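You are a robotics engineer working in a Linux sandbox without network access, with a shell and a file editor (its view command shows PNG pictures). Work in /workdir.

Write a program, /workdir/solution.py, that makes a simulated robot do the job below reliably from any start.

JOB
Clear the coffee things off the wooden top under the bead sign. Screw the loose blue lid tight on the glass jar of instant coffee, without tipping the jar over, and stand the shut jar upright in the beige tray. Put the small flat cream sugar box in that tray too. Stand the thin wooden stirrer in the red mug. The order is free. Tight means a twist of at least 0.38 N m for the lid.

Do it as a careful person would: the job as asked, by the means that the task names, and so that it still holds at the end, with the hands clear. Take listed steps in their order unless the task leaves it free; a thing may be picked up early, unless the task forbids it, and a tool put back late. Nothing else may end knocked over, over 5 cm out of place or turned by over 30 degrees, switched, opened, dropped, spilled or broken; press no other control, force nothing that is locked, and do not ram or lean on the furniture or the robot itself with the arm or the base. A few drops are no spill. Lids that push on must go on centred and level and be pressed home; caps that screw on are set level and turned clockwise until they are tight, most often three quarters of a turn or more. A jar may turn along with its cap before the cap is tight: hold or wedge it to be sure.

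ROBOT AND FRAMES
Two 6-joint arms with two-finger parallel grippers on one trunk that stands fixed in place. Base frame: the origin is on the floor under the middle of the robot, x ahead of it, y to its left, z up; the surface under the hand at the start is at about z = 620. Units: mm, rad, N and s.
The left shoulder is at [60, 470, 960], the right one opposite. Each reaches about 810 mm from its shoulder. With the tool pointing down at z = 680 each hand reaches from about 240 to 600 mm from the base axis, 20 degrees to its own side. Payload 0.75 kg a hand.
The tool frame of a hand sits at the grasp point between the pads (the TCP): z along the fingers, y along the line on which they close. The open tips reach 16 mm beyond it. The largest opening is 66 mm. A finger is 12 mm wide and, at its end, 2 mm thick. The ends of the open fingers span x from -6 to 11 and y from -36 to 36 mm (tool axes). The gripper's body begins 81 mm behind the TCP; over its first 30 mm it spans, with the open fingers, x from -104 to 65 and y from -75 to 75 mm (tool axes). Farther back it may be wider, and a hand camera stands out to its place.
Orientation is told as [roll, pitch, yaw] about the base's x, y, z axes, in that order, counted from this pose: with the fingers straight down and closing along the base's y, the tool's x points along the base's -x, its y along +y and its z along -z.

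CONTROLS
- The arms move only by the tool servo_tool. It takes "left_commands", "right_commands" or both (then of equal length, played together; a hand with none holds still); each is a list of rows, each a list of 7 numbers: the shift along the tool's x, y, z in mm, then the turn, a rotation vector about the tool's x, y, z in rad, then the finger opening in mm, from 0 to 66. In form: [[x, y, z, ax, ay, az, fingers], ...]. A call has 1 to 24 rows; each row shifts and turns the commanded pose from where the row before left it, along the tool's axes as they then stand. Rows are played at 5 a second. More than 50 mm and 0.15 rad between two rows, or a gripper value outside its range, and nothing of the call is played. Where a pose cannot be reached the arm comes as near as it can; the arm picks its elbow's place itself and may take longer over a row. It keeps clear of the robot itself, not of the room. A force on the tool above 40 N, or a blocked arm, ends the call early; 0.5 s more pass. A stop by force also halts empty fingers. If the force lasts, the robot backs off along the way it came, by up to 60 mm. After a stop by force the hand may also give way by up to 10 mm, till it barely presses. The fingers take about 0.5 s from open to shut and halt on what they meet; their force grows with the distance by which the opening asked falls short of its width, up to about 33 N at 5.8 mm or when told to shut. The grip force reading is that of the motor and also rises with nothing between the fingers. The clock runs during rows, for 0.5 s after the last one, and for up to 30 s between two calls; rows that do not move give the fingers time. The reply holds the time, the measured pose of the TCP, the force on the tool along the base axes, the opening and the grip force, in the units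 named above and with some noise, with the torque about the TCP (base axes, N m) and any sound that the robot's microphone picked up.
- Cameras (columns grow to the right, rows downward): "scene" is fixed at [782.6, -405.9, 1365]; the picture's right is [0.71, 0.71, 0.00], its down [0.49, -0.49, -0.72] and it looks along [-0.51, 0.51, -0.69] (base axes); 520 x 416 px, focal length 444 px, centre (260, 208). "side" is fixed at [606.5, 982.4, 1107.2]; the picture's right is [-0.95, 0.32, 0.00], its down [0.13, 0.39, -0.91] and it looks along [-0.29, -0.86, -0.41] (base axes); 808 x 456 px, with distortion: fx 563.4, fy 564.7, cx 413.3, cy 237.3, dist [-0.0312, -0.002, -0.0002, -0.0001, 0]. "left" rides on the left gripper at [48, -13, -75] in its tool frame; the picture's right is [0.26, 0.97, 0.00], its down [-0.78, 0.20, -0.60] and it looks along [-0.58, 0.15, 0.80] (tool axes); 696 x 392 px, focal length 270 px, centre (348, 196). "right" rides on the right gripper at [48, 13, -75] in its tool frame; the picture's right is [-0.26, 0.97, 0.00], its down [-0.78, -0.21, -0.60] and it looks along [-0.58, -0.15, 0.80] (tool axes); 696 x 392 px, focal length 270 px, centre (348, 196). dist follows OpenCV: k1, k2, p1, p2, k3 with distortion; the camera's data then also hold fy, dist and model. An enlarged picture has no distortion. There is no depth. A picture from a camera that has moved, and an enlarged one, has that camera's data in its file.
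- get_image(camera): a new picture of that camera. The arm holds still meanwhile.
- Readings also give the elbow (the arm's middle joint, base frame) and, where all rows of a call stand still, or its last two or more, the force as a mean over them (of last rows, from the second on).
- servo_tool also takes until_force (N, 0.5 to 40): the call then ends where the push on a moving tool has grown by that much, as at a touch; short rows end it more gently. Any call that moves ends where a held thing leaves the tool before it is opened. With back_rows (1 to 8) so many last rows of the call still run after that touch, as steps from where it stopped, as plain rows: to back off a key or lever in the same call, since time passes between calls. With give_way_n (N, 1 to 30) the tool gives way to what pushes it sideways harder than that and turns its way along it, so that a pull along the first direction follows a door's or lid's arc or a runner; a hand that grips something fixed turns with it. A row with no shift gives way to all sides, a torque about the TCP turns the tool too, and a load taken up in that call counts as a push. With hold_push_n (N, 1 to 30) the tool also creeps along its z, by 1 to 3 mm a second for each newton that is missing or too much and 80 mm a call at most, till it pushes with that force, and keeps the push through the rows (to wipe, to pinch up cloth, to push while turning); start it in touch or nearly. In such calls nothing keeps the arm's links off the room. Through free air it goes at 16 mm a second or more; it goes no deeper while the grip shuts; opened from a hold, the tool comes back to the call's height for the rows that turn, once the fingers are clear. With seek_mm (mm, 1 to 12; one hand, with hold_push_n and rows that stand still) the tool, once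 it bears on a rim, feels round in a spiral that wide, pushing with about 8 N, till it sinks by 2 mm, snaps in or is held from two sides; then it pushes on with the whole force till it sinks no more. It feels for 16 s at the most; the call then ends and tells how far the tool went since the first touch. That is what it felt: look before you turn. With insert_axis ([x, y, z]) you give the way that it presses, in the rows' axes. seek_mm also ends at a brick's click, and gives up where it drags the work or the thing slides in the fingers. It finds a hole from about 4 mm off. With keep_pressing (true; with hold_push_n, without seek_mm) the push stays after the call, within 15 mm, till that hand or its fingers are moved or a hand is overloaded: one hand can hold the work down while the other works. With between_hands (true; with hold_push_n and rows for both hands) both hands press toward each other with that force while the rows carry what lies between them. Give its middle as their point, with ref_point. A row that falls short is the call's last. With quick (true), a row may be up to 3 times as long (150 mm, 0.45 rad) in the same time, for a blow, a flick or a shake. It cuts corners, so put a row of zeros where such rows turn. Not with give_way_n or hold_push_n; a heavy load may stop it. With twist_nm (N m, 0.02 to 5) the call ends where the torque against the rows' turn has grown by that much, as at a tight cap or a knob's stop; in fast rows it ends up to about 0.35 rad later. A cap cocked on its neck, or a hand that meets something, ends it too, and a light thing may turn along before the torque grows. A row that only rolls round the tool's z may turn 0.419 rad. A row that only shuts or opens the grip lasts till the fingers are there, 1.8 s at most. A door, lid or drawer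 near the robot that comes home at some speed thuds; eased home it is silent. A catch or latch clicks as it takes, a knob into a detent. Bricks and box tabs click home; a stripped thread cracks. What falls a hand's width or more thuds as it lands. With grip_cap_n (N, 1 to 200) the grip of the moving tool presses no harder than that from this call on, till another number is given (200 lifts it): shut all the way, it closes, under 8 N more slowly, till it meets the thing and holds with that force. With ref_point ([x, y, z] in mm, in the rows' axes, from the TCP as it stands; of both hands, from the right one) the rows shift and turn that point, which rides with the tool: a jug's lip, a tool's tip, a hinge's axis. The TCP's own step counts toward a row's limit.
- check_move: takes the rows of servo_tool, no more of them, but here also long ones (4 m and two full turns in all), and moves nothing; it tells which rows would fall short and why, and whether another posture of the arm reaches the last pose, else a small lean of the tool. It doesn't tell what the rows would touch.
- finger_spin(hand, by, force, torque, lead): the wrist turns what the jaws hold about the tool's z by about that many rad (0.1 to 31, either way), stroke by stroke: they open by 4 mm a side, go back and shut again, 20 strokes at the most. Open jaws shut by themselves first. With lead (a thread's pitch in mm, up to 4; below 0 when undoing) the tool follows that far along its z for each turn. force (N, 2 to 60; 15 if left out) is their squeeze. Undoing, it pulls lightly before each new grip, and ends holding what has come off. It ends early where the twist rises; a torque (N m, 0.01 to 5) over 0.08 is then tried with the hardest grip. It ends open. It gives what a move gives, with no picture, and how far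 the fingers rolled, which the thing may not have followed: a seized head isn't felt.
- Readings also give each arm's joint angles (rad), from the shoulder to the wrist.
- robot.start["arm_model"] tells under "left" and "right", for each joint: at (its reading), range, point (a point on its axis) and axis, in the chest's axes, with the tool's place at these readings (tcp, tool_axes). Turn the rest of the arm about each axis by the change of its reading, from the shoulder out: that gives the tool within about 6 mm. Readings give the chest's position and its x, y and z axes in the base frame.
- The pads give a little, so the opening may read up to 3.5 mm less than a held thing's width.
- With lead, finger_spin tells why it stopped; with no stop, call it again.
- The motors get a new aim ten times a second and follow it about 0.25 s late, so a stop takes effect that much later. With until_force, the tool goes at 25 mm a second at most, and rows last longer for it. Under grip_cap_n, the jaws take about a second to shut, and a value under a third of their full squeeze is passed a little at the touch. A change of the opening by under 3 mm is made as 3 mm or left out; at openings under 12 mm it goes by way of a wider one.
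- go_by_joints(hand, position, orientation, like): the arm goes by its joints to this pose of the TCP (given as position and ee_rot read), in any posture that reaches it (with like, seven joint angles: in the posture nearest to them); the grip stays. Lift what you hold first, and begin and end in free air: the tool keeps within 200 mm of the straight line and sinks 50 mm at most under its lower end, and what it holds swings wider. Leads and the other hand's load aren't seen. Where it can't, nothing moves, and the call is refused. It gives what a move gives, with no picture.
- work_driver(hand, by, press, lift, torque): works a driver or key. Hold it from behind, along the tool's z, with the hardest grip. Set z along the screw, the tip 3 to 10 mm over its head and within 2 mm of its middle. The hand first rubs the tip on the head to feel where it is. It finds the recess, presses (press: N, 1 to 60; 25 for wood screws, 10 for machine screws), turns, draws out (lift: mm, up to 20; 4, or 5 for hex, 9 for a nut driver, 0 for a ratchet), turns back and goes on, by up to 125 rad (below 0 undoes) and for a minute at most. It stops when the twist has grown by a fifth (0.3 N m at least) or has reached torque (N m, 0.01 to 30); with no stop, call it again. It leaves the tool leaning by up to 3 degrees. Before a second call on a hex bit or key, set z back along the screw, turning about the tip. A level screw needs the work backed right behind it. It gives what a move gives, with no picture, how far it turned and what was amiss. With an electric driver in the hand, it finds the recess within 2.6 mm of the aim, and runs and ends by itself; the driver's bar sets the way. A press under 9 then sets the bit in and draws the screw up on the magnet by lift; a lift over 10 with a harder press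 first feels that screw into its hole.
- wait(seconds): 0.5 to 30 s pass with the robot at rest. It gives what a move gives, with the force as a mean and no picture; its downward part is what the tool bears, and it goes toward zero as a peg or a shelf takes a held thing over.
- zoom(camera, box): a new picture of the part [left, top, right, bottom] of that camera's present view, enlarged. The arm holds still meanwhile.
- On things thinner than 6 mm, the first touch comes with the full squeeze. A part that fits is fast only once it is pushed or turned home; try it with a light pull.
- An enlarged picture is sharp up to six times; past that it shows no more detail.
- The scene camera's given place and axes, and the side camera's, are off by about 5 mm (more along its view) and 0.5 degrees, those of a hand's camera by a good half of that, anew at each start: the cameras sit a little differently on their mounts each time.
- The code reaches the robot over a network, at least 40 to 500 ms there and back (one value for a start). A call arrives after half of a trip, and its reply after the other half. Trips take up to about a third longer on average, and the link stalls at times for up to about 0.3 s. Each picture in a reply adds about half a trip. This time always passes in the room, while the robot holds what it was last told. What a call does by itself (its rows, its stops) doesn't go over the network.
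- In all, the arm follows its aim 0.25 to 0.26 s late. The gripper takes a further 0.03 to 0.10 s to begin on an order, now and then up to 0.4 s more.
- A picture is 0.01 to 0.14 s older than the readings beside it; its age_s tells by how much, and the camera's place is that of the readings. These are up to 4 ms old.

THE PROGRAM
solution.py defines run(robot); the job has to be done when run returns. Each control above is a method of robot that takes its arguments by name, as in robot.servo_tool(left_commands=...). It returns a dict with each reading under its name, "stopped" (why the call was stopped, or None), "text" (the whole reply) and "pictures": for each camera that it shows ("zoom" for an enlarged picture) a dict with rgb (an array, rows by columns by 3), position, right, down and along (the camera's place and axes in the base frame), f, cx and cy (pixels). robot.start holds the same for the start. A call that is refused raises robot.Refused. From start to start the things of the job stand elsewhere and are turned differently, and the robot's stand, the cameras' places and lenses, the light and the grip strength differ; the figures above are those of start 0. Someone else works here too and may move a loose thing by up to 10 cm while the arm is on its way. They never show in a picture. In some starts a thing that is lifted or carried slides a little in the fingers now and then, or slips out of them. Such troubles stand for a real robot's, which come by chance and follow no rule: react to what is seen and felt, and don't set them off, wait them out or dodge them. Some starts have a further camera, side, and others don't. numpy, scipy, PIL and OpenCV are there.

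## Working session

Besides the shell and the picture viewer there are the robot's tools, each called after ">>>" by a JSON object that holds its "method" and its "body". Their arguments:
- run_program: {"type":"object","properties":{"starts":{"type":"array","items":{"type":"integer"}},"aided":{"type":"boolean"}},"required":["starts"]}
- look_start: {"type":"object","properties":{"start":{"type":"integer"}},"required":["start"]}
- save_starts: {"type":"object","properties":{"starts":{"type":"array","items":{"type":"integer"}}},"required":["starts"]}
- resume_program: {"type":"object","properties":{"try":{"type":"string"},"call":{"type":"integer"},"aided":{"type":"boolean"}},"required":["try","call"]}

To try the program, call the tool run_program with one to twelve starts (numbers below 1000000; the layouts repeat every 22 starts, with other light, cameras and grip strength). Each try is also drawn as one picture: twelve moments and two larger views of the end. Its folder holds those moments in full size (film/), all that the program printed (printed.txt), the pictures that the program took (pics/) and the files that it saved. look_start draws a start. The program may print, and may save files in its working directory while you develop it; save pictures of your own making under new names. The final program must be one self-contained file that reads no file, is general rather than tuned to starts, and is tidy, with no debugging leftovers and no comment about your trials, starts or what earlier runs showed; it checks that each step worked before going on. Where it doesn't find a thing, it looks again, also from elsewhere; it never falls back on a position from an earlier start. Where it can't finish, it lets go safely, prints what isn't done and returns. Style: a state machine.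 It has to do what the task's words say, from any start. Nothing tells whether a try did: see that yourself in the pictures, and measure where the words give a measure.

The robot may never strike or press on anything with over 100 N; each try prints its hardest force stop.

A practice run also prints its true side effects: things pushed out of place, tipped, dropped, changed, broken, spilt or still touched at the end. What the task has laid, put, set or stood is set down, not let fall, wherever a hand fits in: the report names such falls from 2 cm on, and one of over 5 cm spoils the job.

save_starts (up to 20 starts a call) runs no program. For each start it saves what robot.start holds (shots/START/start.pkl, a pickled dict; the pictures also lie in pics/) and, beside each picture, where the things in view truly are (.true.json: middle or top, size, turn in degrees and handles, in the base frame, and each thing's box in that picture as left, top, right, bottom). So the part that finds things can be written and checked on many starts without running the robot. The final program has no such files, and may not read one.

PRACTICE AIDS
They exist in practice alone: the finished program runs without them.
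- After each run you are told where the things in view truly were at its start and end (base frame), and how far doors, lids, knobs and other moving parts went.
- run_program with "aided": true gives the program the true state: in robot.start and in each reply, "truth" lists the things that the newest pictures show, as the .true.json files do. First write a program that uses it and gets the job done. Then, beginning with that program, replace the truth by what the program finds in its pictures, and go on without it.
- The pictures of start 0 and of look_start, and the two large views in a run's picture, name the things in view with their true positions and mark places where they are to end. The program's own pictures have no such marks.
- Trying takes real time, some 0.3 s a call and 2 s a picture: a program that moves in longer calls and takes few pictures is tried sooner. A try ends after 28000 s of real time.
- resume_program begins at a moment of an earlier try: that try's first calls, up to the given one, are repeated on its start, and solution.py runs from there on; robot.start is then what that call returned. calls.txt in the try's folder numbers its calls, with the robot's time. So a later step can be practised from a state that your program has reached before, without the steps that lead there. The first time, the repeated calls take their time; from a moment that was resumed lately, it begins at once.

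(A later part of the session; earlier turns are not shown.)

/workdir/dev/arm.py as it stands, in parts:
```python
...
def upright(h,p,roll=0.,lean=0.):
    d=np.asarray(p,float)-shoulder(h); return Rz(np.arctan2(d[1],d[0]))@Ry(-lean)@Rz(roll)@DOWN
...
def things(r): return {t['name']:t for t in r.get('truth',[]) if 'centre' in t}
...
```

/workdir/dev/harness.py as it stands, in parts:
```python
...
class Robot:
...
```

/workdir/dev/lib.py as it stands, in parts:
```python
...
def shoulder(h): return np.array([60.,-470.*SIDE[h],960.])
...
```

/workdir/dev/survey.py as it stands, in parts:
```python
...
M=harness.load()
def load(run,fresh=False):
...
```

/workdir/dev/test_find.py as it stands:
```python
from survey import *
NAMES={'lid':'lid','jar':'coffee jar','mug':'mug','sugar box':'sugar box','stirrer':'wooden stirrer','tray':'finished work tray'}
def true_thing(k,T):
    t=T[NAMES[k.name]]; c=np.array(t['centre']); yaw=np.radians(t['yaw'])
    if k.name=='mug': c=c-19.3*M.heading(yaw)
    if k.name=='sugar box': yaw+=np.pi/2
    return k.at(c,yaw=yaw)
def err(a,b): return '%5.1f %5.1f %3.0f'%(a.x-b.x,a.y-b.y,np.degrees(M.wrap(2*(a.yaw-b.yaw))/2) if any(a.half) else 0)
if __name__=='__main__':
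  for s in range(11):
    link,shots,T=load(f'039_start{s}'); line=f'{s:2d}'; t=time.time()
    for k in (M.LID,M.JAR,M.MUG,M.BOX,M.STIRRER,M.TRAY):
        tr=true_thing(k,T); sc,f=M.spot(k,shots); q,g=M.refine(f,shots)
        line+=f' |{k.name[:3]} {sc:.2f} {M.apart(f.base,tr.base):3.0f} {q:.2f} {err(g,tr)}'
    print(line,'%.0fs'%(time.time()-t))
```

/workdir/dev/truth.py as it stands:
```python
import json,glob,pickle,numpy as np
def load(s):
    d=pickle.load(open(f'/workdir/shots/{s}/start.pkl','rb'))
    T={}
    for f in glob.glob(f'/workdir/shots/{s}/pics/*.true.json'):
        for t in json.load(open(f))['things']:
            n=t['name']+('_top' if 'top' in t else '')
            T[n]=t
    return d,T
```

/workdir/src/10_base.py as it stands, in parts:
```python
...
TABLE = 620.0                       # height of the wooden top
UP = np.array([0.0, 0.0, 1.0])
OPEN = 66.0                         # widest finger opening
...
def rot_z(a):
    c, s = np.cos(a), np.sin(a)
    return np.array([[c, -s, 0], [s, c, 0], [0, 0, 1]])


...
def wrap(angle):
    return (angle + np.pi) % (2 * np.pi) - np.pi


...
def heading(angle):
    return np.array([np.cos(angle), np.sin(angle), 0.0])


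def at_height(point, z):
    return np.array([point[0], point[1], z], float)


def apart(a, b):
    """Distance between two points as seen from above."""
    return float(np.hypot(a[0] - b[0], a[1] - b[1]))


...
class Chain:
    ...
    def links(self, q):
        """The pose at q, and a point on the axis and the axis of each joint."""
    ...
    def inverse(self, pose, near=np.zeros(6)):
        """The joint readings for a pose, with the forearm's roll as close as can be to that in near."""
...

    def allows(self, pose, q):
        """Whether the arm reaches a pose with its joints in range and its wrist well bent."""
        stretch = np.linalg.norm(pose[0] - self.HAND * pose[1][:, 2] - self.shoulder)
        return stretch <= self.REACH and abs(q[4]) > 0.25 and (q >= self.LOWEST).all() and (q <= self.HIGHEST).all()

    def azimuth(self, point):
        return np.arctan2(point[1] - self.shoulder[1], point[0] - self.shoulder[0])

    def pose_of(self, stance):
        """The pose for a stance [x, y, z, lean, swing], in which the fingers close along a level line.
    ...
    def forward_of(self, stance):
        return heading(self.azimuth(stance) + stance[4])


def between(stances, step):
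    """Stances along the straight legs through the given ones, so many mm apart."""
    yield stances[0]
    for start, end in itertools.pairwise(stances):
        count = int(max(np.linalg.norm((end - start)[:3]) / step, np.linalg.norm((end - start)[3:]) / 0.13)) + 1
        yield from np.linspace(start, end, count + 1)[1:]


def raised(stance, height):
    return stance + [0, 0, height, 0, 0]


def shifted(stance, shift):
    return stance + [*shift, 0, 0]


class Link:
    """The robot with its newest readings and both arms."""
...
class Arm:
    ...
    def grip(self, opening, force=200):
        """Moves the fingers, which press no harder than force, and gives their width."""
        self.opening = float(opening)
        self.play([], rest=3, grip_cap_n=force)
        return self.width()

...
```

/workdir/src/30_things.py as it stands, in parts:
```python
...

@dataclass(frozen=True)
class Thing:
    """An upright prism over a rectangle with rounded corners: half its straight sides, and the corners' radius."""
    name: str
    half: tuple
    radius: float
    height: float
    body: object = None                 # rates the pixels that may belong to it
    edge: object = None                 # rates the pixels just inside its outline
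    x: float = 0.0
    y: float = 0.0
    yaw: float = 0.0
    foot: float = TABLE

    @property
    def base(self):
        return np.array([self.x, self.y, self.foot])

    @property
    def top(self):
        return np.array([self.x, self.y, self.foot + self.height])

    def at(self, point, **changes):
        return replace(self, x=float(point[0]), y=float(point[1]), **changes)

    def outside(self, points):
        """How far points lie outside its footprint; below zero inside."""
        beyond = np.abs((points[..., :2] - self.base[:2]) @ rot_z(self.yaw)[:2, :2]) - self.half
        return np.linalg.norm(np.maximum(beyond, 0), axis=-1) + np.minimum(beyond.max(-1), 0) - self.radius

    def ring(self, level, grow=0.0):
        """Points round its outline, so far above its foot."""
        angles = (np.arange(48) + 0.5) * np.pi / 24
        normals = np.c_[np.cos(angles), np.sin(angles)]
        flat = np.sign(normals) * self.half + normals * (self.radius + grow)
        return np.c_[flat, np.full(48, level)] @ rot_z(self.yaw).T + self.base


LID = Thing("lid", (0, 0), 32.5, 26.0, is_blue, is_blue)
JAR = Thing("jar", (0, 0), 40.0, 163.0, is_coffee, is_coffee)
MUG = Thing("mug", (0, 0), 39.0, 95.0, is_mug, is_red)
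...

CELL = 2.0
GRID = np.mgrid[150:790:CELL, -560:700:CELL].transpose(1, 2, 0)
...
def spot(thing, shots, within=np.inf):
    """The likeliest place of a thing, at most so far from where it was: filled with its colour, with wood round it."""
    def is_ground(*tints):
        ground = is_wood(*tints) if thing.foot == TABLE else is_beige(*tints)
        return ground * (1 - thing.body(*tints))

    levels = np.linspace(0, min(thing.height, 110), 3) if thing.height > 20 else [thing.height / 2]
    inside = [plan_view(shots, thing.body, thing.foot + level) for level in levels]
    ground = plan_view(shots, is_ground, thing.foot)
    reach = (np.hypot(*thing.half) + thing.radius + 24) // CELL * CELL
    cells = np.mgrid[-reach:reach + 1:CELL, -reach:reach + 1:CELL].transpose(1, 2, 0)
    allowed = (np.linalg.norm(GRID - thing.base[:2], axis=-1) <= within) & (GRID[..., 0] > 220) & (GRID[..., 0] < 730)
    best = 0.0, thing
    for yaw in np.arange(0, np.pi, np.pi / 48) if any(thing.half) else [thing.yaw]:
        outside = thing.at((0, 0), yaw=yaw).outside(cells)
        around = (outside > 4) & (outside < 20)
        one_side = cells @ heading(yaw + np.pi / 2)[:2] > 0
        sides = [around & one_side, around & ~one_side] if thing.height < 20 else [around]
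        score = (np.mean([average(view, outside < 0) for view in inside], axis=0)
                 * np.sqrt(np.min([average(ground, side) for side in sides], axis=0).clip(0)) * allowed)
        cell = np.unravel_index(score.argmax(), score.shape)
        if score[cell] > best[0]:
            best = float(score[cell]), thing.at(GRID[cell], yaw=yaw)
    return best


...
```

View /workdir/dev/t.png

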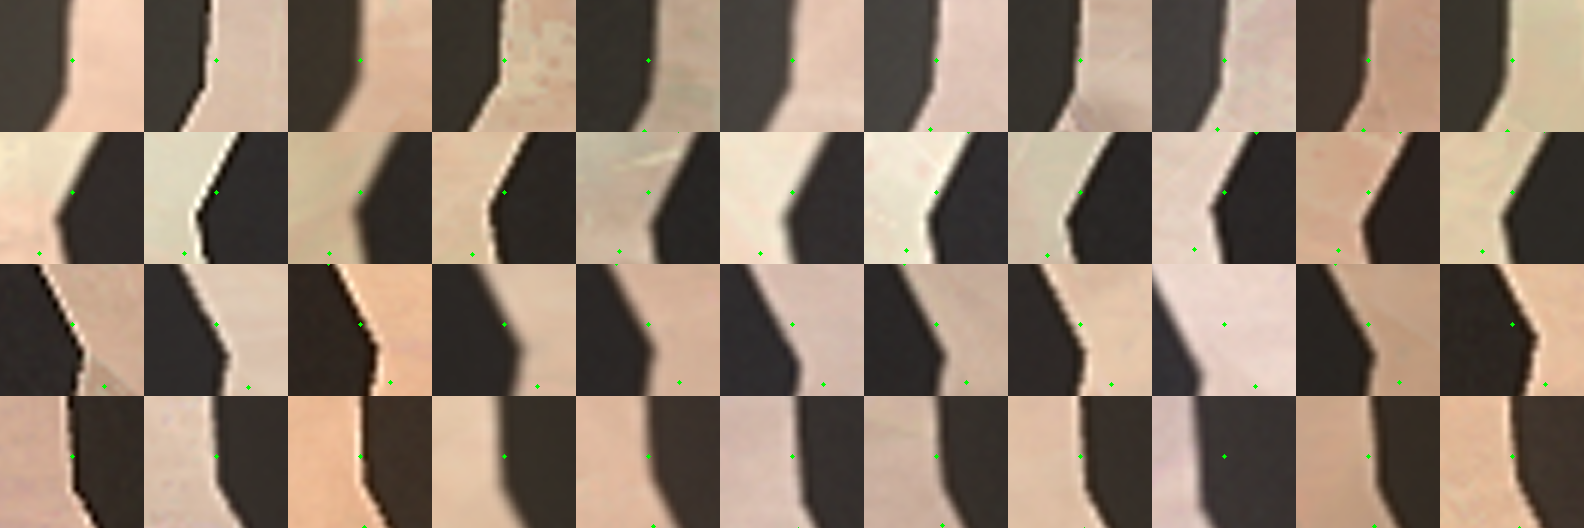

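```bash
cd /workdir; python - <<'E'
s=open('src/30_things.py').read()
old=s[s.index('@dataclass(frozen=True)'):s.index('CELL = 2.0')]
new='''@dataclass(frozen=True)
class Grip:
    """How a thing is held: the pads' height above its foot, the range of widths that they read, and so on."""
    height: float
    widths: tuple
    force: float = 200.0
    weight: float = 0.0
    opening: float = OPEN


@dataclass(frozen=True)
class Thing:
    """An upright prism over a rectangle with rounded corners: half its straight sides, and the corners' radius."""
    name: str
    half: tuple
    radius: float
    height: float
    body: object = None                 # rates the pixels that may belong to it
    edge: object = None                 # rates the pixels just inside its outline
    grip: Grip = None
    x: float = 0.0
    y: float = 0.0
    yaw: float = 0.0
    foot: float = TABLE

    @property
    def base(self):
        return np.array([self.x, self.y, self.foot])

    @property
    def top(self):
        return np.array([self.x, self.y, self.foot + self.height])

    @property
    def is_round(self):
        return not any(self.half)

    @property
    def size(self):
        """Radius of the circle round its footprint."""
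        return np.hypot(*self.half) + self.radius

    def at(self, point, **changes):
        return replace(self, x=float(point[0]), y=float(point[1]), **changes)

    def outside(self, points):
        """How far points lie outside its footprint; below zero inside."""
        beyond = np.abs((points[..., :2] - self.base[:2]) @ rot_z(self.yaw)[:2, :2]) - self.half
        return np.linalg.norm(np.maximum(beyond, 0), axis=-1) + np.minimum(beyond.max(-1), 0) - self.radius

    def ring(self, level, grow=0.0):
        """Points round its outline, so far above its foot."""
        angles = (np.arange(48) + 0.5) * np.pi / 24
        normals = np.c_[np.cos(angles), np.sin(angles)]
        flat = np.sign(normals) * self.half + normals * (self.radius + grow)
        return np.c_[flat, np.full(48, level)] @ rot_z(self.yaw).T + self.base


LID = Thing("lid", (0, 0), 32.5, 26.0, is_blue, is_blue, Grip(14.5, (61, 65.3)))
JAR = Thing("jar", (0, 0), 40.0, 163.0, is_coffee, is_coffee, Grip(152, (55, 64), weight=4.5))
MUG = Thing("mug", (0, 0), 39.0, 95.0, is_mug, is_red)
HANDLE = Thing("handle", (14, 0), 7.0, 85.0, is_red)
BOX = Thing("sugar box", (29, 19), 1.0, 12.0, is_cream, is_cream, Grip(9.5, (34, 63), force=7))
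STIRRER = Thing("stirrer", (64, 4), 1.0, 4.0, is_straw, is_straw, Grip(6.5, (1.5, 12), force=15, opening=36))
TRAY = Thing("tray", (120, 90), 10.0, 40.0, is_beige, is_beige)
TRAY_WALL, TRAY_FLOOR, MUG_FLOOR = 8.0, TABLE + 2, TABLE + 6

'''
s=s.replace(old,new)
s=s.replace("reach = (np.hypot(*thing.half) + thing.radius + 24)","reach = (thing.size + 24)").replace("np.arange(0, np.pi, np.pi / 48) if any(thing.half) else [thing.yaw]","[0.0] if thing.is_round else np.arange(0, np.pi, np.pi / 48)")
open('src/30_things.py','w').write(s)
E
cat > src/40_plans.py <<'E'

# ------------------------------------------------------------------------------------------------------- plans

HIGH = 880.0                        # above this height the hands are clear of all things
MARGINS = (24.0, 12.0, 4.0)         # clearances to plan with, the safest first
LEANS = (0.0, 0.2, 0.4, 0.6, 0.8, 1.0)
SWINGS = sorted(np.arange(-7, 8) * 0.38, key=abs)
FURNITURE = [Thing("robot's bench", (140, 700), 0.0, 212.0, x=38), Thing("drawers", (100, 900), 0.0, 275.0, x=875),
             Thing("coffee machine", (150, 150), 0.0, 285.0, x=710, y=-530)]
SPOTS = np.mgrid[305:530:15, -40:330:15].reshape(2, -1).T        # where things may be put down for a while

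# Balls that cover the hand, as x, y, z and radius in the tool's axes; for a finger, y counts from its pad.
PALM = np.array([[0, y, -98, 18] for y in (-58, -30, 0, 30, 58)]
                + [[50, -10, -85, 18], [50, 10, -85, 18], [28, 0, -108, 22], [-45, 0, -106, 25], [-82, 0, -108, 26],
                   [0, 0, -140, 42], [0, 0, -200, 40]], float)
FINGER = np.array([[0, 2, 11, 5], [0, 4, -4, 10], [0, 6, -28, 16], [0, 8, -58, 21]], float)


def way_in(chain, thing, stance):
    """The stances that lead to a grasp: from high up to a close view, and on to the thing.

    Round things nearly fill the open fingers, which therefore come down beside them and slide over them.
    """
    beside = shifted(stance, -22 * chain.forward_of(stance))
    view = shifted(beside, -85 * chain.pose_of(stance)[1][:, 2])
    return [raised(view, max(0.0, HIGH - view[2])), view, beside if thing.is_round else raised(stance, 25), stance]


def way_to_wedge(chain, jar):
    """The stances in which the nearly level fingers come in under the lid, astride the jar's shoulder."""
    stance = np.array([jar.x, jar.y, jar.foot, 1.35, 0.0])
    return [shifted(stance, UP * height - short * chain.forward_of(stance))
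            for short, height in ((135, 250), (80, 200), (50, 137), (8, 136.5))]


@dataclass
class Transfer:
    """A plan to take a thing in one stance, lift it, and leave it in another stance."""
    arm: Arm
    thing: Thing
    pick: np.ndarray
    lift: float
    place: np.ndarray
    target: Thing


class Room:
    """The things that are in the way, and the moves that clear them by a margin."""

    def __init__(self, things, margin):
        self.things, self.margin = list(things), margin

    def without(self, *things):
        return Room([other for other in self.things if other.name not in {thing.name for thing in things}], self.margin)

    def changed(self, thing):
        return Room([*self.without(thing).things, thing], self.margin)

    def sideways(self, points):
        """For each thing: how far points lie beside it, and the height of its top.  Of the tray, the wall counts."""
        for thing in self.things + FURNITURE:
            out = thing.outside(points)
            yield np.maximum(out, -out - TRAY_WALL if thing.name == TRAY.name else 0), thing.top[2]

    def has_space(self, thing):
        """Whether a thing can stand at its place, which is in the tray if its foot is."""
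        in_tray = any(other.name == TRAY.name and other.outside(thing.base) < 0 for other in self.things)
        return (in_tray == (thing.foot == TRAY_FLOOR)
                and all(out > thing.size + self.margin for out, _ in self.without(thing).sideways(thing.base)))

    def trace(self, arm, stances, opening=OPEN):
        """The joint readings in the last of the stances if the arm can pass through them all, else None."""
        fingers = FINGER + [0, opening / 2, 0, 0]
        hand = np.vstack([PALM, fingers, fingers * [1, -1, 1, 1]])
        radii, q = np.r_[hand[:, 3], 38, 38], np.zeros(6)
        for stance in between(stances, 45):
            pose = arm.chain.pose_of(stance)
            q = arm.chain.inverse(pose, q)
            if not arm.chain.allows(pose, q, self.margin / 2):
                return None
            elbow, wrist = arm.chain.links(q)[1][2:4]
            balls = np.vstack([pose[0] + hand[:, :3] @ pose[1].T, wrist + np.outer([0.2, 0.45], elbow - wrist)])
            for out, top in self.sideways(balls):
                if (np.hypot(out, np.maximum(balls[:, 2] - top, 0)) < radii + self.margin).any():
                    return None
        return q

    def gate(self, arm, thing, stance):
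        """The joint readings at the head of the way into a grasp if that way is free, else None."""
        return self.without(thing).trace(arm, way_in(arm.chain, thing, stance)[::-1], thing.grip.opening)

    def grasps(self, arm, thing, lean, swings=SWINGS):
        """The stances with this lean in which the arm can take or leave a thing."""
        stances = (np.array([thing.x, thing.y, thing.foot + thing.grip.height, lean, swing]) for swing in swings)
        return (stance for stance in stances if self.gate(arm, thing, stance) is not None)

    def lift(self, arm, thing, start, end):
        """The least lift from start at which the arm can carry a thing straight to end, or None."""
        rest = self.without(thing)
        crossed = [top for out, top in rest.sideways(np.linspace(start[:3], end[:3], 60))
                   if out.min() < thing.size + max(self.margin, 10)]
        least = max([thing.foot, *crossed]) - thing.foot + 12
        for lift in least + np.array([0, 30, 70, 120]):
            path = [start, raised(start, lift), raised(end, start[2] + lift - end[2]), end]
            if rest.trace(arm, path, thing.grip.opening) is not None:
                return lift
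        return None

    def transfer(self, arms, thing, targets, ways=None):
        """The plan with the least lean that brings a thing to the first possible of the targets, or None.

        ways lists the leans to try, each with the directions in which the fingers may face the thing.
        """
        for (lean, facings), arm in itertools.product(ways or [(lean, None) for lean in LEANS], arms):
            swings = SWINGS if facings is None else sorted(wrap(facings - arm.chain.azimuth(thing.base)), key=abs)
            picks = list(itertools.islice(self.grasps(arm, thing, lean, swings), 3))
            for target in targets if picks else ():
                for place, pick in itertools.product(itertools.islice(self.grasps(arm, target, lean), 2), picks):
                    lift = self.lift(arm, thing, pick, place)
                    if lift is not None:
                        turn = arm.chain.azimuth(place) + place[4] - arm.chain.azimuth(pick) - pick[4]
                        return Transfer(arm, thing, pick, lift, place, replace(target, yaw=thing.yaw + turn))
        return None

    def spots(self, thing, near):
        """The thing at each free spot of the table, the closest to near first."""
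        placed = (thing.at(point, foot=TABLE) for point in sorted(SPOTS, key=lambda point: apart(point, near)))
        return [other for other in placed if self.has_space(other)]

    def spots_in(self, tray, thing, end):
        """The thing at each free spot in the tray, those closest to the middle of one half of it first."""
        along = heading(tray.yaw) * np.sign(heading(tray.yaw) @ end)
        points = tray.base + np.mgrid[-80:81:16, -48:49:16, 0:1].reshape(3, -1).T @ rot_z(tray.yaw).T
        placed = (thing.at(point, foot=TRAY_FLOOR) for point in sorted(points, key=lambda p: apart(p, tray.base + 45 * along)))
        return [other for other in placed if self.has_space(other)]


def box_ways(box):
    """Leans and facings for the box, the best first: across its width, then askew or across its length."""
    turns = ((0.0,), (-0.25, 0.25), (-0.45, 0.45), (np.pi / 2,))
    ranked = sorted(itertools.product(range(len(turns)), LEANS), key=lambda way: 0.5 * way[0] + way[1])
    return [(lean, box.yaw + np.add.outer(turns[rank], [0, np.pi]).ravel()) for rank, lean in ranked]


class Planner:
    """Chooses how to do each part of the job, from where the things are."""
    BENCH = (365.0, 95.0)               # about here both hands can best work on the jar

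    def __init__(self, link, things, margin):
        self.left, self.right = link.arms
        self.things, self.room = things, Room(things.values(), margin)

    def box_to_tray(self):
        """Brings the box into the tray, or else to where the left hand can take it."""
        box, tray, room = self.things[BOX.name], self.things[TRAY.name], self.room
        ways = box_ways(box)
        spots = [spot for spot in room.spots(box, box.base) if self.is_handy(spot)]
        return (room.transfer([self.left], box, room.spots_in(tray, box, tray.base - self.left.chain.shoulder), ways)
                or None if self.is_handy(box) else room.transfer([self.right], box, spots, ways))

    def is_handy(self, thing):
        """Whether the upright left hand has room to work above a thing."""
        return apart(thing.base, self.left.chain.shoulder) < 545 - self.room.margin / 2

    def lid_grasp(self, room, lid):
        return next(room.grasps(self.left, lid, 0.0), None)

    def lid_relay(self, room):
        """Brings the lid to where the left hand can take it upright."""
        lid = self.things[LID.name]
        spots = [spot for spot in room.spots(lid, lid.base) if self.is_handy(spot)
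                 and apart(spot.base, lid.base) > 10 and self.lid_grasp(room, spot) is not None]
        return room.transfer([self.left, self.right], lid, spots)

    def jar_shift(self):
        """Brings the open jar to where the left hand can cap it and it does not block the lid."""
        jar, lid = self.things[JAR.name], self.things[LID.name]
        spots = [spot for spot in self.room.spots(jar, self.BENCH) if self.is_handy(spot)]
        for spot in spots[::2]:
            plan = self.room.transfer([self.left, self.right], jar, [spot])
            room = self.room.changed(spot)
            if plan and (self.lid_grasp(room, lid) is not None or self.lid_relay(room)):
                return plan
        return None

    def wedge_spot(self):
        """The spot for the capped jar at which the right hand can wedge it, or None."""
        jar, room = self.things[JAR.name], self.room.without(JAR, LID)
        for spot in room.spots(jar, self.BENCH):
            way = way_to_wedge(self.right.chain, spot)
            q = room.trace(self.right, way) if self.is_handy(spot) else None
            if q is not None and q[1] < 1.09:
                return spot
        return None

    def stirrer_to_mug(self):
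        """Takes the stirrer by one end and tips the hand till the other end hangs into the mug."""
        stirrer, mug = self.things[STIRRER.name], self.things[MUG.name]
        for tipping, arm, lean, facing in itertools.product((1.45, 1.3, 1.15), (self.right, self.left),
                                                            (-0.35, -0.15, 0.0, 0.2), stirrer.yaw + np.array([0, np.pi])):
            pinch = at_height(stirrer.base + 52 * heading(facing), stirrer.foot + stirrer.grip.height)
            pick = np.array([*pinch, lean, wrap(facing - arm.chain.azimuth(pinch))])
            if self.room.gate(arm, stirrer, pick) is None:
                continue
            for swing in SWINGS:
                place = np.array([mug.x, mug.y, MUG_FLOOR + 4 + 117 * np.sin(tipping), lean + tipping, swing])
                place = shifted(place, 72 * np.cos(tipping) * arm.chain.forward_of(place))
                path = [pick, raised(pick, HIGH - pick[2]), raised(place, HIGH - place[2]), place]
                if (self.room.gate(arm, stirrer, place) is not None
                        and self.room.without(stirrer).trace(arm, [path[3], path[2]], 10) is not None):
                    return Transfer(arm, stirrer, pick, HIGH - pick[2], place, stirrer.at(mug.base, foot=MUG_FLOOR))
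        return None
E
python - <<'E'
s=open('/workdir/src/10_base.py').read()
s=s.replace('''    def allows(self, pose, q):
        """Whether the arm reaches a pose with its joints in range and its wrist well bent."""
        stretch = np.linalg.norm(pose[0] - self.HAND * pose[1][:, 2] - self.shoulder)
''','''    def allows(self, pose, q, spare):
        """Whether the arm reaches a pose with so many mm to spare, its joints in range and its wrist well bent."""
        stretch = np.linalg.norm(pose[0] - self.HAND * pose[1][:, 2] - self.shoulder) + spare
''')
open('/workdir/src/10_base.py','w').write(s)
s=open('/workdir/src/40_plans.py').read()
s=s.replace('''        spots = [spot for spot in room.spots(box, box.base) if self.is_handy(spot)]
        return (room.transfer([self.left], box, room.spots_in(tray, box, tray.base - self.left.chain.shoulder), ways)
                or None if self.is_handy(box) else room.transfer([self.right], box, spots, ways))
''','''        plan = room.transfer([self.left], box, room.spots_in(tray, box, tray.base - self.left.chain.shoulder), ways)
        if plan or self.is_handy(box):
            return plan
        return room.transfer([self.right], box, [spot for spot in room.spots(box, box.base) if self.is_handy(spot)], ways)
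''')
open('/workdir/src/40_plans.py','w').write(s)
E
cat > dev/t_plan.py <<'E'
from survey import *
import truth, types, sys
from test_find import true_thing
link=M.Link(harness.Robot(None,'039_start0'))
def world(s):
    d,T=truth.load(s)
    if 'finished work tray' not in T: T['finished work tray']=dict(centre=[420,350,640],yaw=20)
    W={k.name:true_thing(k,T) for k in (M.LID,M.JAR,M.MUG,M.BOX,M.STIRRER,M.TRAY)}
    m=W['mug']; W['handle']=M.HANDLE.at(m.base+57*M.heading(m.yaw),yaw=m.yaw)
    return W
def show(p): return f'{p.arm.side[0]} {p.thing.name[:3]} l{p.pick[3]:.1f} s{p.pick[4]:.1f}>{p.place[4]:.1f} h{p.lift:.0f} ({p.target.x:.0f},{p.target.y:.0f})'
def best(W,f):
    for m in M.MARGINS:
        r=f(M.Planner(link,W,m))
        if r is not None: return m,r
    return 0,None
if __name__=='__main__':
  for s in range(22):
    W=world(s); t=time.time(); out=[]
    for i in range(3):
        m,p=best(W,lambda P:P.box_to_tray())
        if not p: out.append('BOX?'); break
        out.append(f'{m:.0f} '+show(p)); W[p.thing.name]=p.target
        if p.target.foot>620: break
    for i in range(4):
        def step(P):
            if P.is_handy(W['jar']):
                g=P.lid_grasp(P.room,W['lid'])
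                if g is not None: return g
                r=P.lid_relay(P.room)
                if r: return r
            return P.jar_shift()
        m,p=best(W,step)
        if p is None: out.append('LID?'); break
        if isinstance(p,np.ndarray): out.append(f'{m:.0f} cap s{p[4]:.1f}'); break
        out.append(f'{m:.0f} '+show(p)); W[p.thing.name]=p.target
    m,w=best(W,lambda P:P.wedge_spot()); out.append(f'{m:.0f} W({w.x:.0f},{w.y:.0f})' if w else 'W?')
    W.pop('lid'); W.pop('jar')
    m,p=best(W,lambda P:P.stirrer_to_mug()); out.append(f'{m:.0f} '+show(p)+f' L{p.place[3]:.2f}' if p else 'STIR?')
    print(s,' | '.join(out),'%.0fs'%(time.time()-t),flush=True)
E
cd dev; timeout 550 python t_plan.py
```

```text
0 BOX? | 24 l jar l0.0 s-1.5>0.0 h38 (425,95) | 24 l lid l0.8 s-0.4>-0.8 h12 (305,110) | 24 cap s0.0 | 12 W(350,125) | 12 r sti l0.0 s2.5>0.4 h254 (362,-33) L1.45 3s
1 4 r sug l0.6 s-0.4>0.4 h132 (380,35) | BOX? | 24 l jar l0.0 s0.0>0.0 h12 (335,125) | 24 l lid l0.2 s0.4>-1.5 h175 (455,125) | 24 cap s-1.5 | 24 W(365,140) | 24 r sti l-0.3 s0.1>-0.4 h254 (542,-69) L1.10 2s
2 4 l sug l0.6 s-0.6>-0.4 h52 (491,323) | 24 l jar l0.0 s0.0>0.0 h12 (380,110) | 24 r lid l0.0 s0.0>0.8 h82 (305,5) | 24 cap s1.1 | 24 W(380,95) | 24 r sti l-0.3 s1.1>0.0 h254 (574,-128) L1.10 2s
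3 24 l sug l0.2 s-0.9>0.0 h82 (540,277) | 24 l jar l0.0 s0.0>0.0 h12 (380,95) | 24 l lid l0.2 s0.4>-1.1 h205 (305,200) | 24 cap s0.8 | 24 W(380,95) | 24 r sti l-0.3 s1.1>-0.4 h254 (597,-153) L1.10 2s
4 BOX? | 24 l jar l0.0 s0.0>0.0 h12 (410,80) | 24 r lid l0.0 s0.0>0.4 h12 (305,5) | 24 cap s0.8 | 24 W(380,95) | 24 r sti l-0.3 s0.5>0.0 h254 (592,-179) L1.10 3s
5 24 l sug l0.6 s-0.4>-1.5 h82 (446,325) | 24 l jar l0.0 s-0.8>0.0 h12 (380,95) | 24 l lid l0.2 s0.4>-0.8 h205 (485,155) | 24 cap s-1.1 | 24 W(380,95) | 4 r sti l0.0 s-0.5>0.4 h254 (450,-233) L1.45 2s
6 24 l sug l0.2 s-0.9>0.8 h82 (481,439) | 24 l jar l0.0 s0.0>0.0 h12 (380,95) | 24 l lid l0.2 s0.4>-1.1 h205 (305,200) | 24 cap s0.8 | 24 W(380,95) | 24 r sti l-0.1 s-0.0>0.0 h254 (522,-54) L1.30 2s
7 BOX? | 24 l jar l0.0 s0.0>0.0 h12 (380,110) | 24 r lid l0.6 s0.4>0.4 h12 (305,5) | 24 cap s1.1 | 24 W(380,95) | 24 r sti l-0.3 s-2.2>0.0 h254 (487,-183) L1.10 1s
8 BOX? | 24 l jar l0.0 s0.0>0.0 h12 (380,110) | 24 r lid l0.0 s-0.4>0.8 h82 (305,5) | 24 cap s1.1 | 24 W(380,95) | 24 r sti l-0.3 s-0.9>0.0 h254 (443,-109) L1.10 1s
9 BOX? | 24 l jar l0.0 s0.0>0.0 h12 (380,95) | 24 l lid l0.2 s0.4>-0.8 h205 (485,155) | 24 cap s-1.1 | 24 W(380,95) | 24 r sti l-0.3 s-2.2>0.0 h254 (505,-170) L1.10 1s
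10 BOX? | 24 l jar l0.4 s0.0>-0.4 h12 (335,125) | 24 r lid l0.0 s0.0>1.1 h12 (305,5) | 24 cap s1.5 | 12 W(365,95) | 24 r sti l-0.3 s2.1>0.0 h254 (595,-255) L1.10 1s
11 BOX? | 24 l jar l0.4 s0.0>-0.4 h12 (335,125) | 24 r lid l0.0 s0.0>1.1 h12 (305,5) | 24 cap s1.5 | 24 W(380,80) | 24 r sti l-0.1 s-0.1>-0.8 h254 (543,-313) L1.30 2s
12 24 l sug l0.4 s0.9>-0.8 h205 (478,382) | 24 cap s0.0 | 24 W(380,95) | 12 r sti l0.2 s-1.1>0.4 h254 (431,-172) L1.50 0s
13 BOX? | 24 l jar l0.0 s0.0>0.0 h38 (380,95) | 24 l lid l0.2 s0.4>-0.4 h205 (500,170) | 24 cap s-0.4 | 24 W(380,95) | 24 r sti l-0.3 s-1.6>0.0 h254 (490,-212) L1.10 2s
14 24 l sug l0.4 s0.0>0.8 h82 (465,366) | 24 l jar l0.0 s0.0>0.0 h12 (380,95) | 24 l lid l0.2 s0.4>-0.8 h205 (485,155) | 24 cap s-1.1 | 24 W(380,95) | 24 r sti l-0.3 s-1.4>0.0 h254 (453,-70) L1.10 1s
15 BOX? | 24 r lid l0.6 s0.4>0.4 h12 (305,50) | 24 cap s1.5 | 24 W(380,95) | STIR? 1s
16 24 l sug l0.4 s-0.6>-0.8 h82 (411,315) | 24 l jar l0.0 s0.0>0.0 h12 (380,95) | 24 l lid l0.2 s0.4>-0.8 h205 (485,155) | 24 cap s-1.1 | 24 W(380,95) | 24 r sti l-0.3 s-1.2>0.0 h254 (498,-151) L1.10 1s
17 BOX? | 24 l jar l0.0 s0.0>0.0 h24 (365,125) | 24 r lid l0.0 s0.0>-0.8 h12 (305,5) | 24 cap s1.1 | 24 W(380,95) | 24 r sti l-0.3 s0.4>0.0 h254 (548,-280) L1.10 2s
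18 24 l sug l0.4 s-0.2>0.8 h82 (506,393) | 24 cap s0.0 | 24 W(380,95) | 24 r sti l-0.1 s-0.1>0.0 h254 (510,-133) L1.30 0s
19 24 l sug l0.6 s-0.4>-1.5 h82 (446,325) | 24 l jar l0.0 s0.0>0.0 h12 (380,110) | 24 r lid l0.6 s0.4>0.4 h12 (305,5) | 24 cap s1.1 | 24 W(380,95) | 24 r sti l-0.1 s-0.4>0.0 h254 (552,-118) L1.30 1s
20 24 l sug l0.0 s1.1>0.0 h82 (462,395) | 24 l jar l0.0 s0.0>0.0 h12 (380,95) | 24 l lid l0.2 s0.4>-1.1 h205 (305,200) | 24 cap s0.8 | 24 W(380,95) | 24 r sti l-0.3 s-0.9>-0.4 h254 (588,-114) L1.10 4s
21 4 r sug l0.4 s-0.1>0.0 h42 (380,35) | 24 l sug l0.8 s-0.3>-0.4 h175 (531,308) | 24 l jar l0.4 s0.0>0.0 h12 (380,110) | 24 r lid l0.0 s0.0>0.8 h12 (305,5) | 24 cap s1.1 | 24 W(380,95) | 24 r sti l-0.3 s0.9>0.0 h254 (511,-158) L1.10 2s
```

```bash
cd /workdir; python - <<'E'
s=open('src/10_base.py').read()
s=s.replace("abs(q[4]) > 0.25","abs(q[4]) > 0.15").replace("and its wrist well bent","and its wrist not straight").replace('''"""Whether the arm reaches a pose with so many mm to spare, its joints in range and its wrist not straight."""''','''"""Whether the arm reaches a pose with so many mm to spare, its joints in range and its wrist bent."""''')
open('src/10_base.py','w').write(s)
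s=open('src/40_plans.py').read()
a=s.index("    def trace(self"); b=s.index("    def spots(self")
s=s[:a]+'''    def admits(self, arm, stances, opening=OPEN):
        """Whether the arm can pass through these stances."""
        path, q = [], np.zeros(6)
        for stance in between(stances, 30):
            pose = arm.chain.pose_of(stance)
            q = arm.chain.inverse(pose, q)
            if not arm.chain.allows(pose, q, self.margin / 2):
                return False
            path.append((pose, q))
        fingers = FINGER + [0, opening / 2, 0, 0]
        hand = np.vstack([PALM, fingers, fingers * [1, -1, 1, 1]])
        balls = []
        for (position, axes), q in path:
            elbow, wrist = arm.chain.links(q)[1][2:4]
            balls.append(np.vstack([position + hand[:, :3] @ axes.T, wrist + np.outer([0.2, 0.45], elbow - wrist)]))
        balls, radii = np.array(balls), np.r_[hand[:, 3], 38, 38]
        return all((np.hypot(out, np.maximum(balls[..., 2] - top, 0)) > radii + self.margin).all()
                   for out, top in self.sideways(balls))

    def can_grasp(self, arm, thing, stance):
        way = way_in(arm.chain, thing, stance)
        return all(self.without(thing).admits(arm, part, thing.grip.opening) for part in (way[-1:], way))

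    def grasps(self, arm, thing, lean, swings=SWINGS):
        """The stances with this lean in which the arm can take or leave a thing."""
        stances = (np.array([thing.x, thing.y, thing.foot + thing.grip.height, lean, swing]) for swing in swings)
        return (stance for stance in stances if self.can_grasp(arm, thing, stance))

    def least_lift(self, thing, end):
        """By how much a thing has to be lifted to clear what lies on the straight way to end."""
        crossed = [top for out, top in self.without(thing).sideways(np.linspace(thing.base, end[:3], 60))
                   if out.min() < thing.size + max(self.margin, 10)]
        return max([thing.foot, *crossed]) - thing.foot + 12

    def can_do(self, plan):
        path = way_in(plan.arm.chain, plan.thing, plan.pick) + plan.carriage()
        return self.without(plan.thing).admits(plan.arm, path, plan.thing.grip.opening)

    def transfer(self, arms, thing, targets, ways=None):
        """A plan that brings a thing to the first possible of the targets, low and with little lean, or None.

        ways lists the leans to try, each with the directions in which the fingers may face the thing.
        """
        ways = ways or [(lean, None) for lean in LEANS]
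        for lifts, (lean, facings), arm in itertools.product(((12, 30, 55, 85), (120, 180, 230)), ways, arms):
            swings = SWINGS if facings is None else sorted(wrap(facings - arm.chain.azimuth(thing.base)), key=abs)
            picks = list(itertools.islice(self.grasps(arm, thing, lean, swings), 2))
            for target in targets if picks else ():
                enough = [lift for lift in lifts if lift >= self.least_lift(thing, target.base)]
                places = itertools.islice(self.grasps(arm, target, lean), 2 if enough else 0)
                for lift, place, pick in itertools.product(enough, places, picks):
                    turn = arm.chain.azimuth(place) + place[4] - arm.chain.azimuth(pick) - pick[4]
                    plan = Transfer(arm, thing, pick, lift, place, replace(target, yaw=thing.yaw + turn))
                    if self.can_do(plan):
                        return plan
        return None

'''+s[b:]
s=s.replace('''    target: Thing

''','''    target: Thing

    def carriage(self):
        level = self.pick[2] + self.lift
        return [raised(self.pick, self.lift), raised(self.place, level - self.place[2]), self.place]

''',1)
s=s.replace("LEANS = (0.0, 0.2, 0.4, 0.6, 0.8, 1.0)","LEANS = (0.0, 0.2, 0.35, 0.5, 0.6, 0.7, 0.85, 1.0)")
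s=s.replace('''            q = room.trace(self.right, way) if self.is_handy(spot) else None
            if q is not None and q[1] < 1.09:
                return spot
''','''            shoulder_angle = self.right.chain.inverse(self.right.chain.pose_of(way[-1]))[1]
            if self.is_handy(spot) and shoulder_angle < 1.08 and room.admits(self.right, way):
                return spot
''')
a=s.index("            if self.room.gate(arm, stirrer, pick) is None:"); 
s=s[:a]+'''            for swing in SWINGS if self.room.can_grasp(arm, stirrer, pick) else ():
                place = np.array([mug.x, mug.y, MUG_FLOOR + 4 + 117 * np.sin(tipping), lean + tipping, swing])
                place = shifted(place, 72 * np.cos(tipping) * arm.chain.forward_of(place))
                plan = Transfer(arm, stirrer, pick, HIGH - pick[2], place, stirrer.at(mug.base, foot=MUG_FLOOR))
                if self.room.can_do(plan):
                    return plan
        return None
'''
open('src/40_plans.py','w').write(s)
s=open('dev/t_plan.py').read()
a=s.index("    for i in range(3):"); b=s.index("    for i in range(4):")
box=s[a:b]
s=s[:a]+s[b:]
s=s.replace("    W.pop('lid'); W.pop('jar')\n","""    W.pop('lid'); W['jar']=w or W['jar']
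    def stow(P):
        j=M.replace(W['jar'],grip=M.replace(M.JAR.grip,height=155)); t=W['tray']
        return P.room.transfer([link.left],j,P.room.spots_in(t,j,np.array([0,1,0])),[(0,None),(.2,None)])
    m,p=best(W,stow); out.append(f'{m:.0f} '+show(p) if p else 'STOW?'); W['jar']=p.target
"""+box)
open('dev/t_plan.py','w').write(s)
E
cd dev; timeout 550 python t_plan.py
```

```text
0 24 l jar l0.0 s-1.5>0.0 h12 (425,140) | 24 l lid l0.2 s0.0>0.0 h55 (305,95) | 24 cap s0.4 | 12 W(350,125) | 24 l jar l0.0 s0.0>0.0 h55 (324,436) | BOX? | 12 r sti l0.0 s2.5>0.8 h254 (362,-33) L1.45 4s
1 24 l jar l0.0 s0.0>0.0 h12 (380,95) | 24 l lid l0.2 s0.4>-0.8 h180 (485,155) | 24 cap s-1.1 | 24 W(380,95) | 24 l jar l0.0 s0.0>0.0 h55 (335,420) | 24 r sug l0.5 s-0.4>0.0 h12 (380,50) | 12 l sug l0.0 s1.5>1.9 h55 (418,343) | 24 r sti l-0.3 s0.1>-0.4 h254 (542,-69) L1.10 4s
2 24 l jar l0.0 s0.0>0.0 h12 (380,110) | 24 r lid l0.0 s0.0>-1.1 h12 (305,5) | 24 cap s1.1 | 24 W(380,95) | 24 l jar l0.0 s0.0>0.0 h55 (417,385) | 12 l sug l0.5 s-0.6>1.5 h85 (491,323) | 24 r sti l-0.3 s1.1>-0.4 h254 (574,-128) L1.10 3s
3 24 l jar l0.0 s0.0>0.0 h12 (305,140) | 24 r lid l0.0 s0.0>-0.4 h12 (305,5) | 24 cap s1.5 | 4 W(335,140) | 24 l jar l0.0 s0.0>0.0 h55 (490,359) | 12 l sug l0.2 s0.7>1.5 h55 (540,277) | 24 r sti l-0.3 s1.1>0.4 h254 (597,-153) L1.10 4s
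4 24 l jar l0.0 s0.0>0.0 h12 (410,80) | 24 r lid l0.0 s0.0>0.4 h12 (305,5) | 24 cap s0.8 | 24 W(380,95) | 24 l jar l0.0 s0.0>0.0 h55 (455,356) | 24 r sug l0.5 s-0.5>0.0 h12 (380,50) | 12 l sug l0.0 s0.4>0.4 h55 (369,284) | 24 r sti l-0.3 s0.5>-0.4 h254 (592,-179) L1.10 4s
5 24 l jar l0.0 s-0.8>0.0 h12 (380,95) | 24 l lid l0.2 s0.4>-0.8 h180 (485,155) | 24 cap s-1.1 | 24 W(380,95) | 24 l jar l0.0 s0.0>0.0 h55 (465,366) | 12 l sug l0.5 s-0.1>1.1 h55 (375,334) | 4 r sti l0.0 s-0.5>-1.1 h254 (450,-233) L1.45 3s
6 24 l jar l0.0 s0.0>0.0 h12 (380,95) | 24 l lid l0.2 s0.4>-0.8 h180 (305,200) | 24 cap s0.8 | 24 W(380,95) | 24 l jar l0.0 s0.0>0.0 h55 (481,439) | 12 l sug l0.2 s-0.9>0.4 h55 (441,351) | 24 r sti l-0.1 s-0.0>-0.4 h254 (522,-54) L1.30 3s
7 24 l jar l0.0 s0.0>0.0 h12 (380,110) | 24 r lid l0.5 s-0.4>0.4 h55 (305,5) | 24 cap s1.1 | 24 W(380,95) | 24 l jar l0.0 s0.0>0.0 h55 (459,388) | BOX? | 24 r sti l-0.3 s-2.2>0.0 h254 (487,-183) L1.10 1s
8 24 l jar l0.0 s0.0>0.0 h12 (380,110) | 24 r lid l0.0 s-0.4>-1.1 h12 (305,5) | 24 cap s1.1 | 24 W(380,95) | 24 l jar l0.0 s0.0>0.0 h55 (411,312) | BOX? | 24 r sti l-0.3 s-0.9>-0.4 h254 (443,-109) L1.10 1s
9 24 l jar l0.0 s0.0>0.0 h12 (380,95) | 24 l lid l0.2 s0.4>-0.8 h180 (485,155) | 24 cap s-1.1 | 24 W(380,95) | 24 l jar l0.0 s0.0>0.0 h55 (367,393) | 12 l sug l0.5 s0.3>1.5 h55 (419,313) | 24 r sti l-0.3 s-2.2>-0.4 h254 (505,-170) L1.10 1s
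10 24 l jar l0.5 s0.0>-0.4 h12 (335,125) | 24 r lid l0.0 s0.0>1.1 h12 (305,5) | 24 cap s1.5 | 12 W(365,95) | 24 l jar l0.0 s0.0>0.0 h55 (424,286) | 24 r sug l0.5 s-0.5>0.0 h12 (380,50) | 12 l sug l0.0 s1.5>1.9 h55 (490,195) | 24 r sti l-0.3 s2.1>0.0 h254 (595,-255) L1.10 1s
11 24 l jar l0.3 s0.0>0.0 h12 (335,125) | 24 r lid l0.0 s0.0>1.1 h12 (305,5) | 24 cap s1.5 | 24 W(380,80) | 24 l jar l0.0 s0.0>0.0 h55 (491,318) | BOX? | 24 r sti l-0.1 s-0.1>-0.8 h254 (543,-313) L1.30 4s
12 24 cap s0.0 | 24 W(380,125) | 24 l jar l0.0 s0.0>0.0 h55 (402,442) | 12 l sug l0.3 s0.9>1.5 h55 (478,382) | 12 r sti l0.2 s-1.1>-0.8 h254 (431,-172) L1.35 1s
13 24 l jar l0.0 s0.0>0.0 h55 (380,95) | 24 l lid l0.2 s0.4>-0.4 h180 (500,170) | 24 cap s-0.4 | 24 W(380,95) | 24 l jar l0.0 s0.0>0.0 h55 (357,410) | 12 l sug l0.6 s0.3>1.9 h55 (336,300) | 24 r sti l-0.3 s-1.6>-0.8 h254 (490,-212) L1.10 3s
14 24 l jar l0.0 s0.0>0.0 h12 (380,110) | 24 r lid l0.0 s-0.4>-1.1 h12 (305,5) | 24 cap s1.1 | 24 W(380,95) | 24 l jar l0.0 s0.0>0.0 h55 (465,366) | 12 l sug l0.3 s0.0>1.9 h55 (375,334) | 24 r sti l-0.3 s-1.4>-0.4 h254 (453,-70) L1.10 1s
15 24 r lid l0.5 s0.4>0.4 h12 (305,50) | 24 cap s1.5 | 24 W(380,95) | 24 l jar l0.0 s0.0>0.0 h55 (467,427) | BOX? | STIR? 1s
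16 24 l jar l0.0 s0.0>0.0 h12 (365,110) | 24 l lid l0.2 s0.0>-1.1 h180 (485,155) | 24 cap s-1.1 | 24 W(380,125) | 24 l jar l0.0 s0.0>0.0 h55 (373,403) | 12 l sug l0.3 s0.7>-2.7 h55 (411,315) | 24 r sti l-0.3 s-1.2>-0.4 h254 (498,-151) L1.10 2s
17 24 l jar l0.0 s0.0>0.0 h30 (365,125) | 24 r lid l0.0 s0.0>-0.8 h12 (305,5) | 24 cap s1.1 | 24 W(380,95) | 24 l jar l0.0 s0.0>0.0 h55 (464,311) | 4 l sug l0.5 s-0.3>1.1 h55 (504,223) | 24 r sti l-0.3 s0.4>-0.4 h254 (548,-280) L1.10 3s
18 24 cap s0.0 | 24 W(380,95) | 24 l jar l0.0 s0.0>0.0 h55 (506,393) | 12 l sug l0.3 s-0.2>1.5 h55 (416,361) | 24 r sti l-0.1 s-0.1>-0.8 h254 (510,-133) L1.30 0s
19 24 l jar l0.0 s0.0>0.0 h12 (380,110) | 24 r lid l0.5 s-0.4>0.4 h55 (305,5) | 24 cap s1.1 | 24 W(380,95) | 24 l jar l0.0 s0.0>0.0 h55 (465,366) | 12 l sug l0.5 s-0.1>1.1 h55 (375,334) | 24 r sti l-0.1 s-0.4>-0.4 h254 (552,-118) L1.30 1s
20 24 l jar l0.0 s0.0>0.0 h12 (350,110) | 24 l lid l0.2 s0.4>-1.1 h180 (305,230) | 24 cap s0.4 | 12 W(365,95) | 24 l jar l0.0 s0.0>0.0 h55 (378,441) | 12 l sug l0.0 s1.1>-2.7 h55 (477,388) | 24 r sti l-0.3 s-0.9>-0.4 h254 (588,-114) L1.10 5s
21 24 l jar l0.3 s0.0>0.0 h12 (380,110) | 24 r lid l0.0 s0.0>0.8 h12 (305,5) | 24 cap s1.1 | 24 W(380,95) | 24 l jar l0.0 s0.0>0.0 h55 (453,364) | 4 r sug l0.2 s0.1>0.0 h12 (350,20) | 24 r sug l0.2 s0.2>0.0 h12 (335,20) | 12 l sug l0.0 s-1.1>-2.7 h55 (535,286) | 24 r sti l-0.3 s0.9>0.4 h254 (511,-158) L1.10 3s
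```

```bash
cd /workdir; python - <<'E'
s=open('src/40_plans.py').read()
s=s.replace('''                places = itertools.islice(self.grasps(arm, target, lean), 2 if enough else 0)
''','''                places = self.grasps(arm, target, lean) if enough else ()
''')
open('src/40_plans.py','w').write(s)
E
cd dev; sed -i 's/for s in range(22):/for s in (map(int,sys.argv[1:]) if sys.argv[1:] else range(22)):/' t_plan.py; timeout 550 python t_plan.py 0 7 8 11 15 21; python - <<'E'
from t_plan import *
W=world(15); print({k:(t.x,t.y,round(t.yaw,2)) for k,t in W.items()})
W.pop('jar'); W.pop('lid')
R=M.Room(W.values(),4); st=W['stirrer']; arm=link.right
for facing in (st.yaw,st.yaw+np.pi):
  for lean in (-.35,-.15,0,.2):
    pinch=M.at_height(st.base+52*M.heading(facing),626.5); pick=np.array([*pinch,lean,M.wrap(facing-arm.chain.azimuth(pinch))])
    print(pick,R.can_grasp(arm,st,pick),arm.chain.inverse(arm.chain.pose_of(pick)))
for lean in (1,1.1,1.3,1.45):
  for sw in (0,.38,.76):
    print(lean,sw,[ (arm.chain.inverse(arm.chain.pose_of(np.array([495,-5,z,lean,sw])))[1:5].round(2), arm.chain.allows(p:=arm.chain.pose_of(np.array([495,-5,z,lean,sw])),arm.chain.inverse(p),2)) for z in (880,746)])
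E
```

```text
0 24 l jar l0.0 s-1.5>0.0 h12 (425,140) | 24 l lid l0.2 s0.0>0.0 h55 (305,95) | 24 cap s0.4 | 12 W(350,125) | 24 l jar l0.0 s0.0>0.0 h55 (324,436) | BOX? | 12 r sti l0.0 s2.5>0.8 h254 (362,-33) L1.45 4s
7 24 l jar l0.0 s0.0>0.0 h12 (380,110) | 24 r lid l0.5 s-0.4>0.4 h55 (305,5) | 24 cap s1.1 | 24 W(380,95) | 24 l jar l0.0 s0.0>0.0 h55 (459,388) | BOX? | 24 r sti l-0.3 s-2.2>0.0 h254 (487,-183) L1.10 1s
8 24 l jar l0.0 s0.0>0.0 h12 (380,110) | 24 r lid l0.0 s-0.4>-1.1 h12 (305,5) | 24 cap s1.1 | 24 W(380,95) | 24 l jar l0.0 s0.0>0.0 h55 (411,312) | BOX? | 24 r sti l-0.3 s-0.9>-0.4 h254 (443,-109) L1.10 1s
11 24 l jar l0.3 s0.0>0.0 h12 (335,125) | 24 r lid l0.0 s0.0>1.1 h12 (305,5) | 24 cap s1.5 | 24 W(380,80) | 24 l jar l0.0 s0.0>0.0 h55 (491,318) | BOX? | 24 r sti l-0.1 s-0.1>-0.8 h254 (543,-313) L1.30 5s
15 24 r lid l0.5 s0.4>0.4 h12 (305,50) | 24 cap s1.5 | 24 W(380,95) | 24 l jar l0.0 s0.0>0.0 h55 (467,427) | BOX? | STIR? 1s
21 24 l jar l0.3 s0.0>0.0 h12 (380,110) | 24 r lid l0.0 s0.0>0.8 h12 (305,5) | 24 cap s1.1 | 24 W(380,95) | 24 l jar l0.0 s0.0>0.0 h55 (453,364) | 4 r sug l0.2 s0.1>0.0 h12 (350,20) | 24 r sug l0.2 s0.2>0.0 h12 (335,20) | 12 l sug l0.0 s-1.1>-2.7 h55 (535,286) | 24 r sti l-0.3 s0.9>0.4 h254 (511,-158) L1.10 4s
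{'lid': (310.0, 60.0, np.float64(-1.57)), 'jar': (338.0, 171.0, np.float64(-1.4)), 'mug': (512.4917402898074, 64.1565324515955, np.float64(-2.71)), 'sugar box': (594.0, 161.0, np.float64(3.53)), 'stirrer': (304.0, -173.0, np.float64(-0.07)), 'tray': (432.0, 394.0, np.float64(-2.39)), 'handle': (460.8321964287183, 40.06729153237562, np.float64(-2.71))}
[ 355.87 -176.63  626.5    -0.35   -0.85] True [0.67 1.03 1.47 0.29 0.93 0.53]
[ 355.87 -176.63  626.5    -0.15   -0.85] True [0.73 0.94 1.64 0.17 0.67 0.66]
[ 355.87 -176.63  626.5     0.     -0.85] True [0.78 0.9  1.74 0.   0.5  0.85]
[ 355.87 -176.63  626.5     0.2    -0.85] True [ 0.86  0.88  1.85 -0.5   0.34  1.4 ]
[ 252.13 -169.37  626.5    -0.35    2.07] False [ 1.2   0.84  2.08 -1.26  0.35 -0.65]
[ 252.13 -169.37  626.5    -0.15    2.07] False [ 1.08  0.82  2.04 -0.56  0.26 -1.45]
[ 252.13 -169.37  626.5     0.      2.07] False [ 1.    0.82  1.99  0.    0.33 -2.07]
[ 252.13 -169.37  626.5     0.2     2.07] False [ 0.91  0.86  1.9   0.34  0.52 -2.47]
1 0 [(array([ 0.6 ,  1.61,  0.  , -0.07]), np.False_), (array([ 0.92,  1.56,  0.  , -0.33]), np.True_)]
1 0.38 [(array([0.65, 1.52, 1.49, 0.43]), np.True_), (array([ 0.95,  1.47, -1.14, -0.48]), np.True_)]
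1 0.76 [(array([0.79, 1.25, 1.2 , 0.86]), np.True_), (array([1.07, 1.19, 1.4 , 0.8 ]), np.True_)]
1.1 0 [(array([ 0.62,  1.66,  0.  , -0.24]), np.True_), (array([ 0.94,  1.59,  0.  , -0.49]), np.True_)]
1.1 0.38 [(array([ 0.66,  1.57, -1.32, -0.48]), np.True_), (array([ 0.98,  1.49, -0.95, -0.59]), np.True_)]
1.1 0.76 [(array([0.8 , 1.29, 1.37, 0.88]), np.True_), (array([1.1 , 1.2 , 1.54, 0.86]), np.True_)]
1.3 0 [(array([ 0.67,  1.74,  0.  , -0.56]), np.True_), (array([ 1.03,  1.6 ,  0.  , -0.79]), np.True_)]
1.3 0.38 [(array([ 0.72,  1.64, -0.91, -0.69]), np.True_), (array([ 1.06,  1.5 , -0.74, -0.83]), np.True_)]
1.3 0.76 [(array([ 0.86,  1.34, -1.49, -0.98]), np.True_), (array([ 1.19,  1.18, -1.37, -1.01]), np.False_)]
1.45 0 [(array([ 0.73,  1.75,  0.  , -0.79]), np.True_), (array([ 1.11,  1.57,  0.  , -0.99]), np.True_)]
1.45 0.38 [(array([ 0.78,  1.65, -0.75, -0.87]), np.True_), (array([ 1.14,  1.47, -0.66, -1.01]), np.True_)]
1.45 0.76 [(array([ 0.92,  1.34, -1.32, -1.09]), np.True_), (array([ 1.27,  1.13, -1.25, -1.13]), np.False_)]
```

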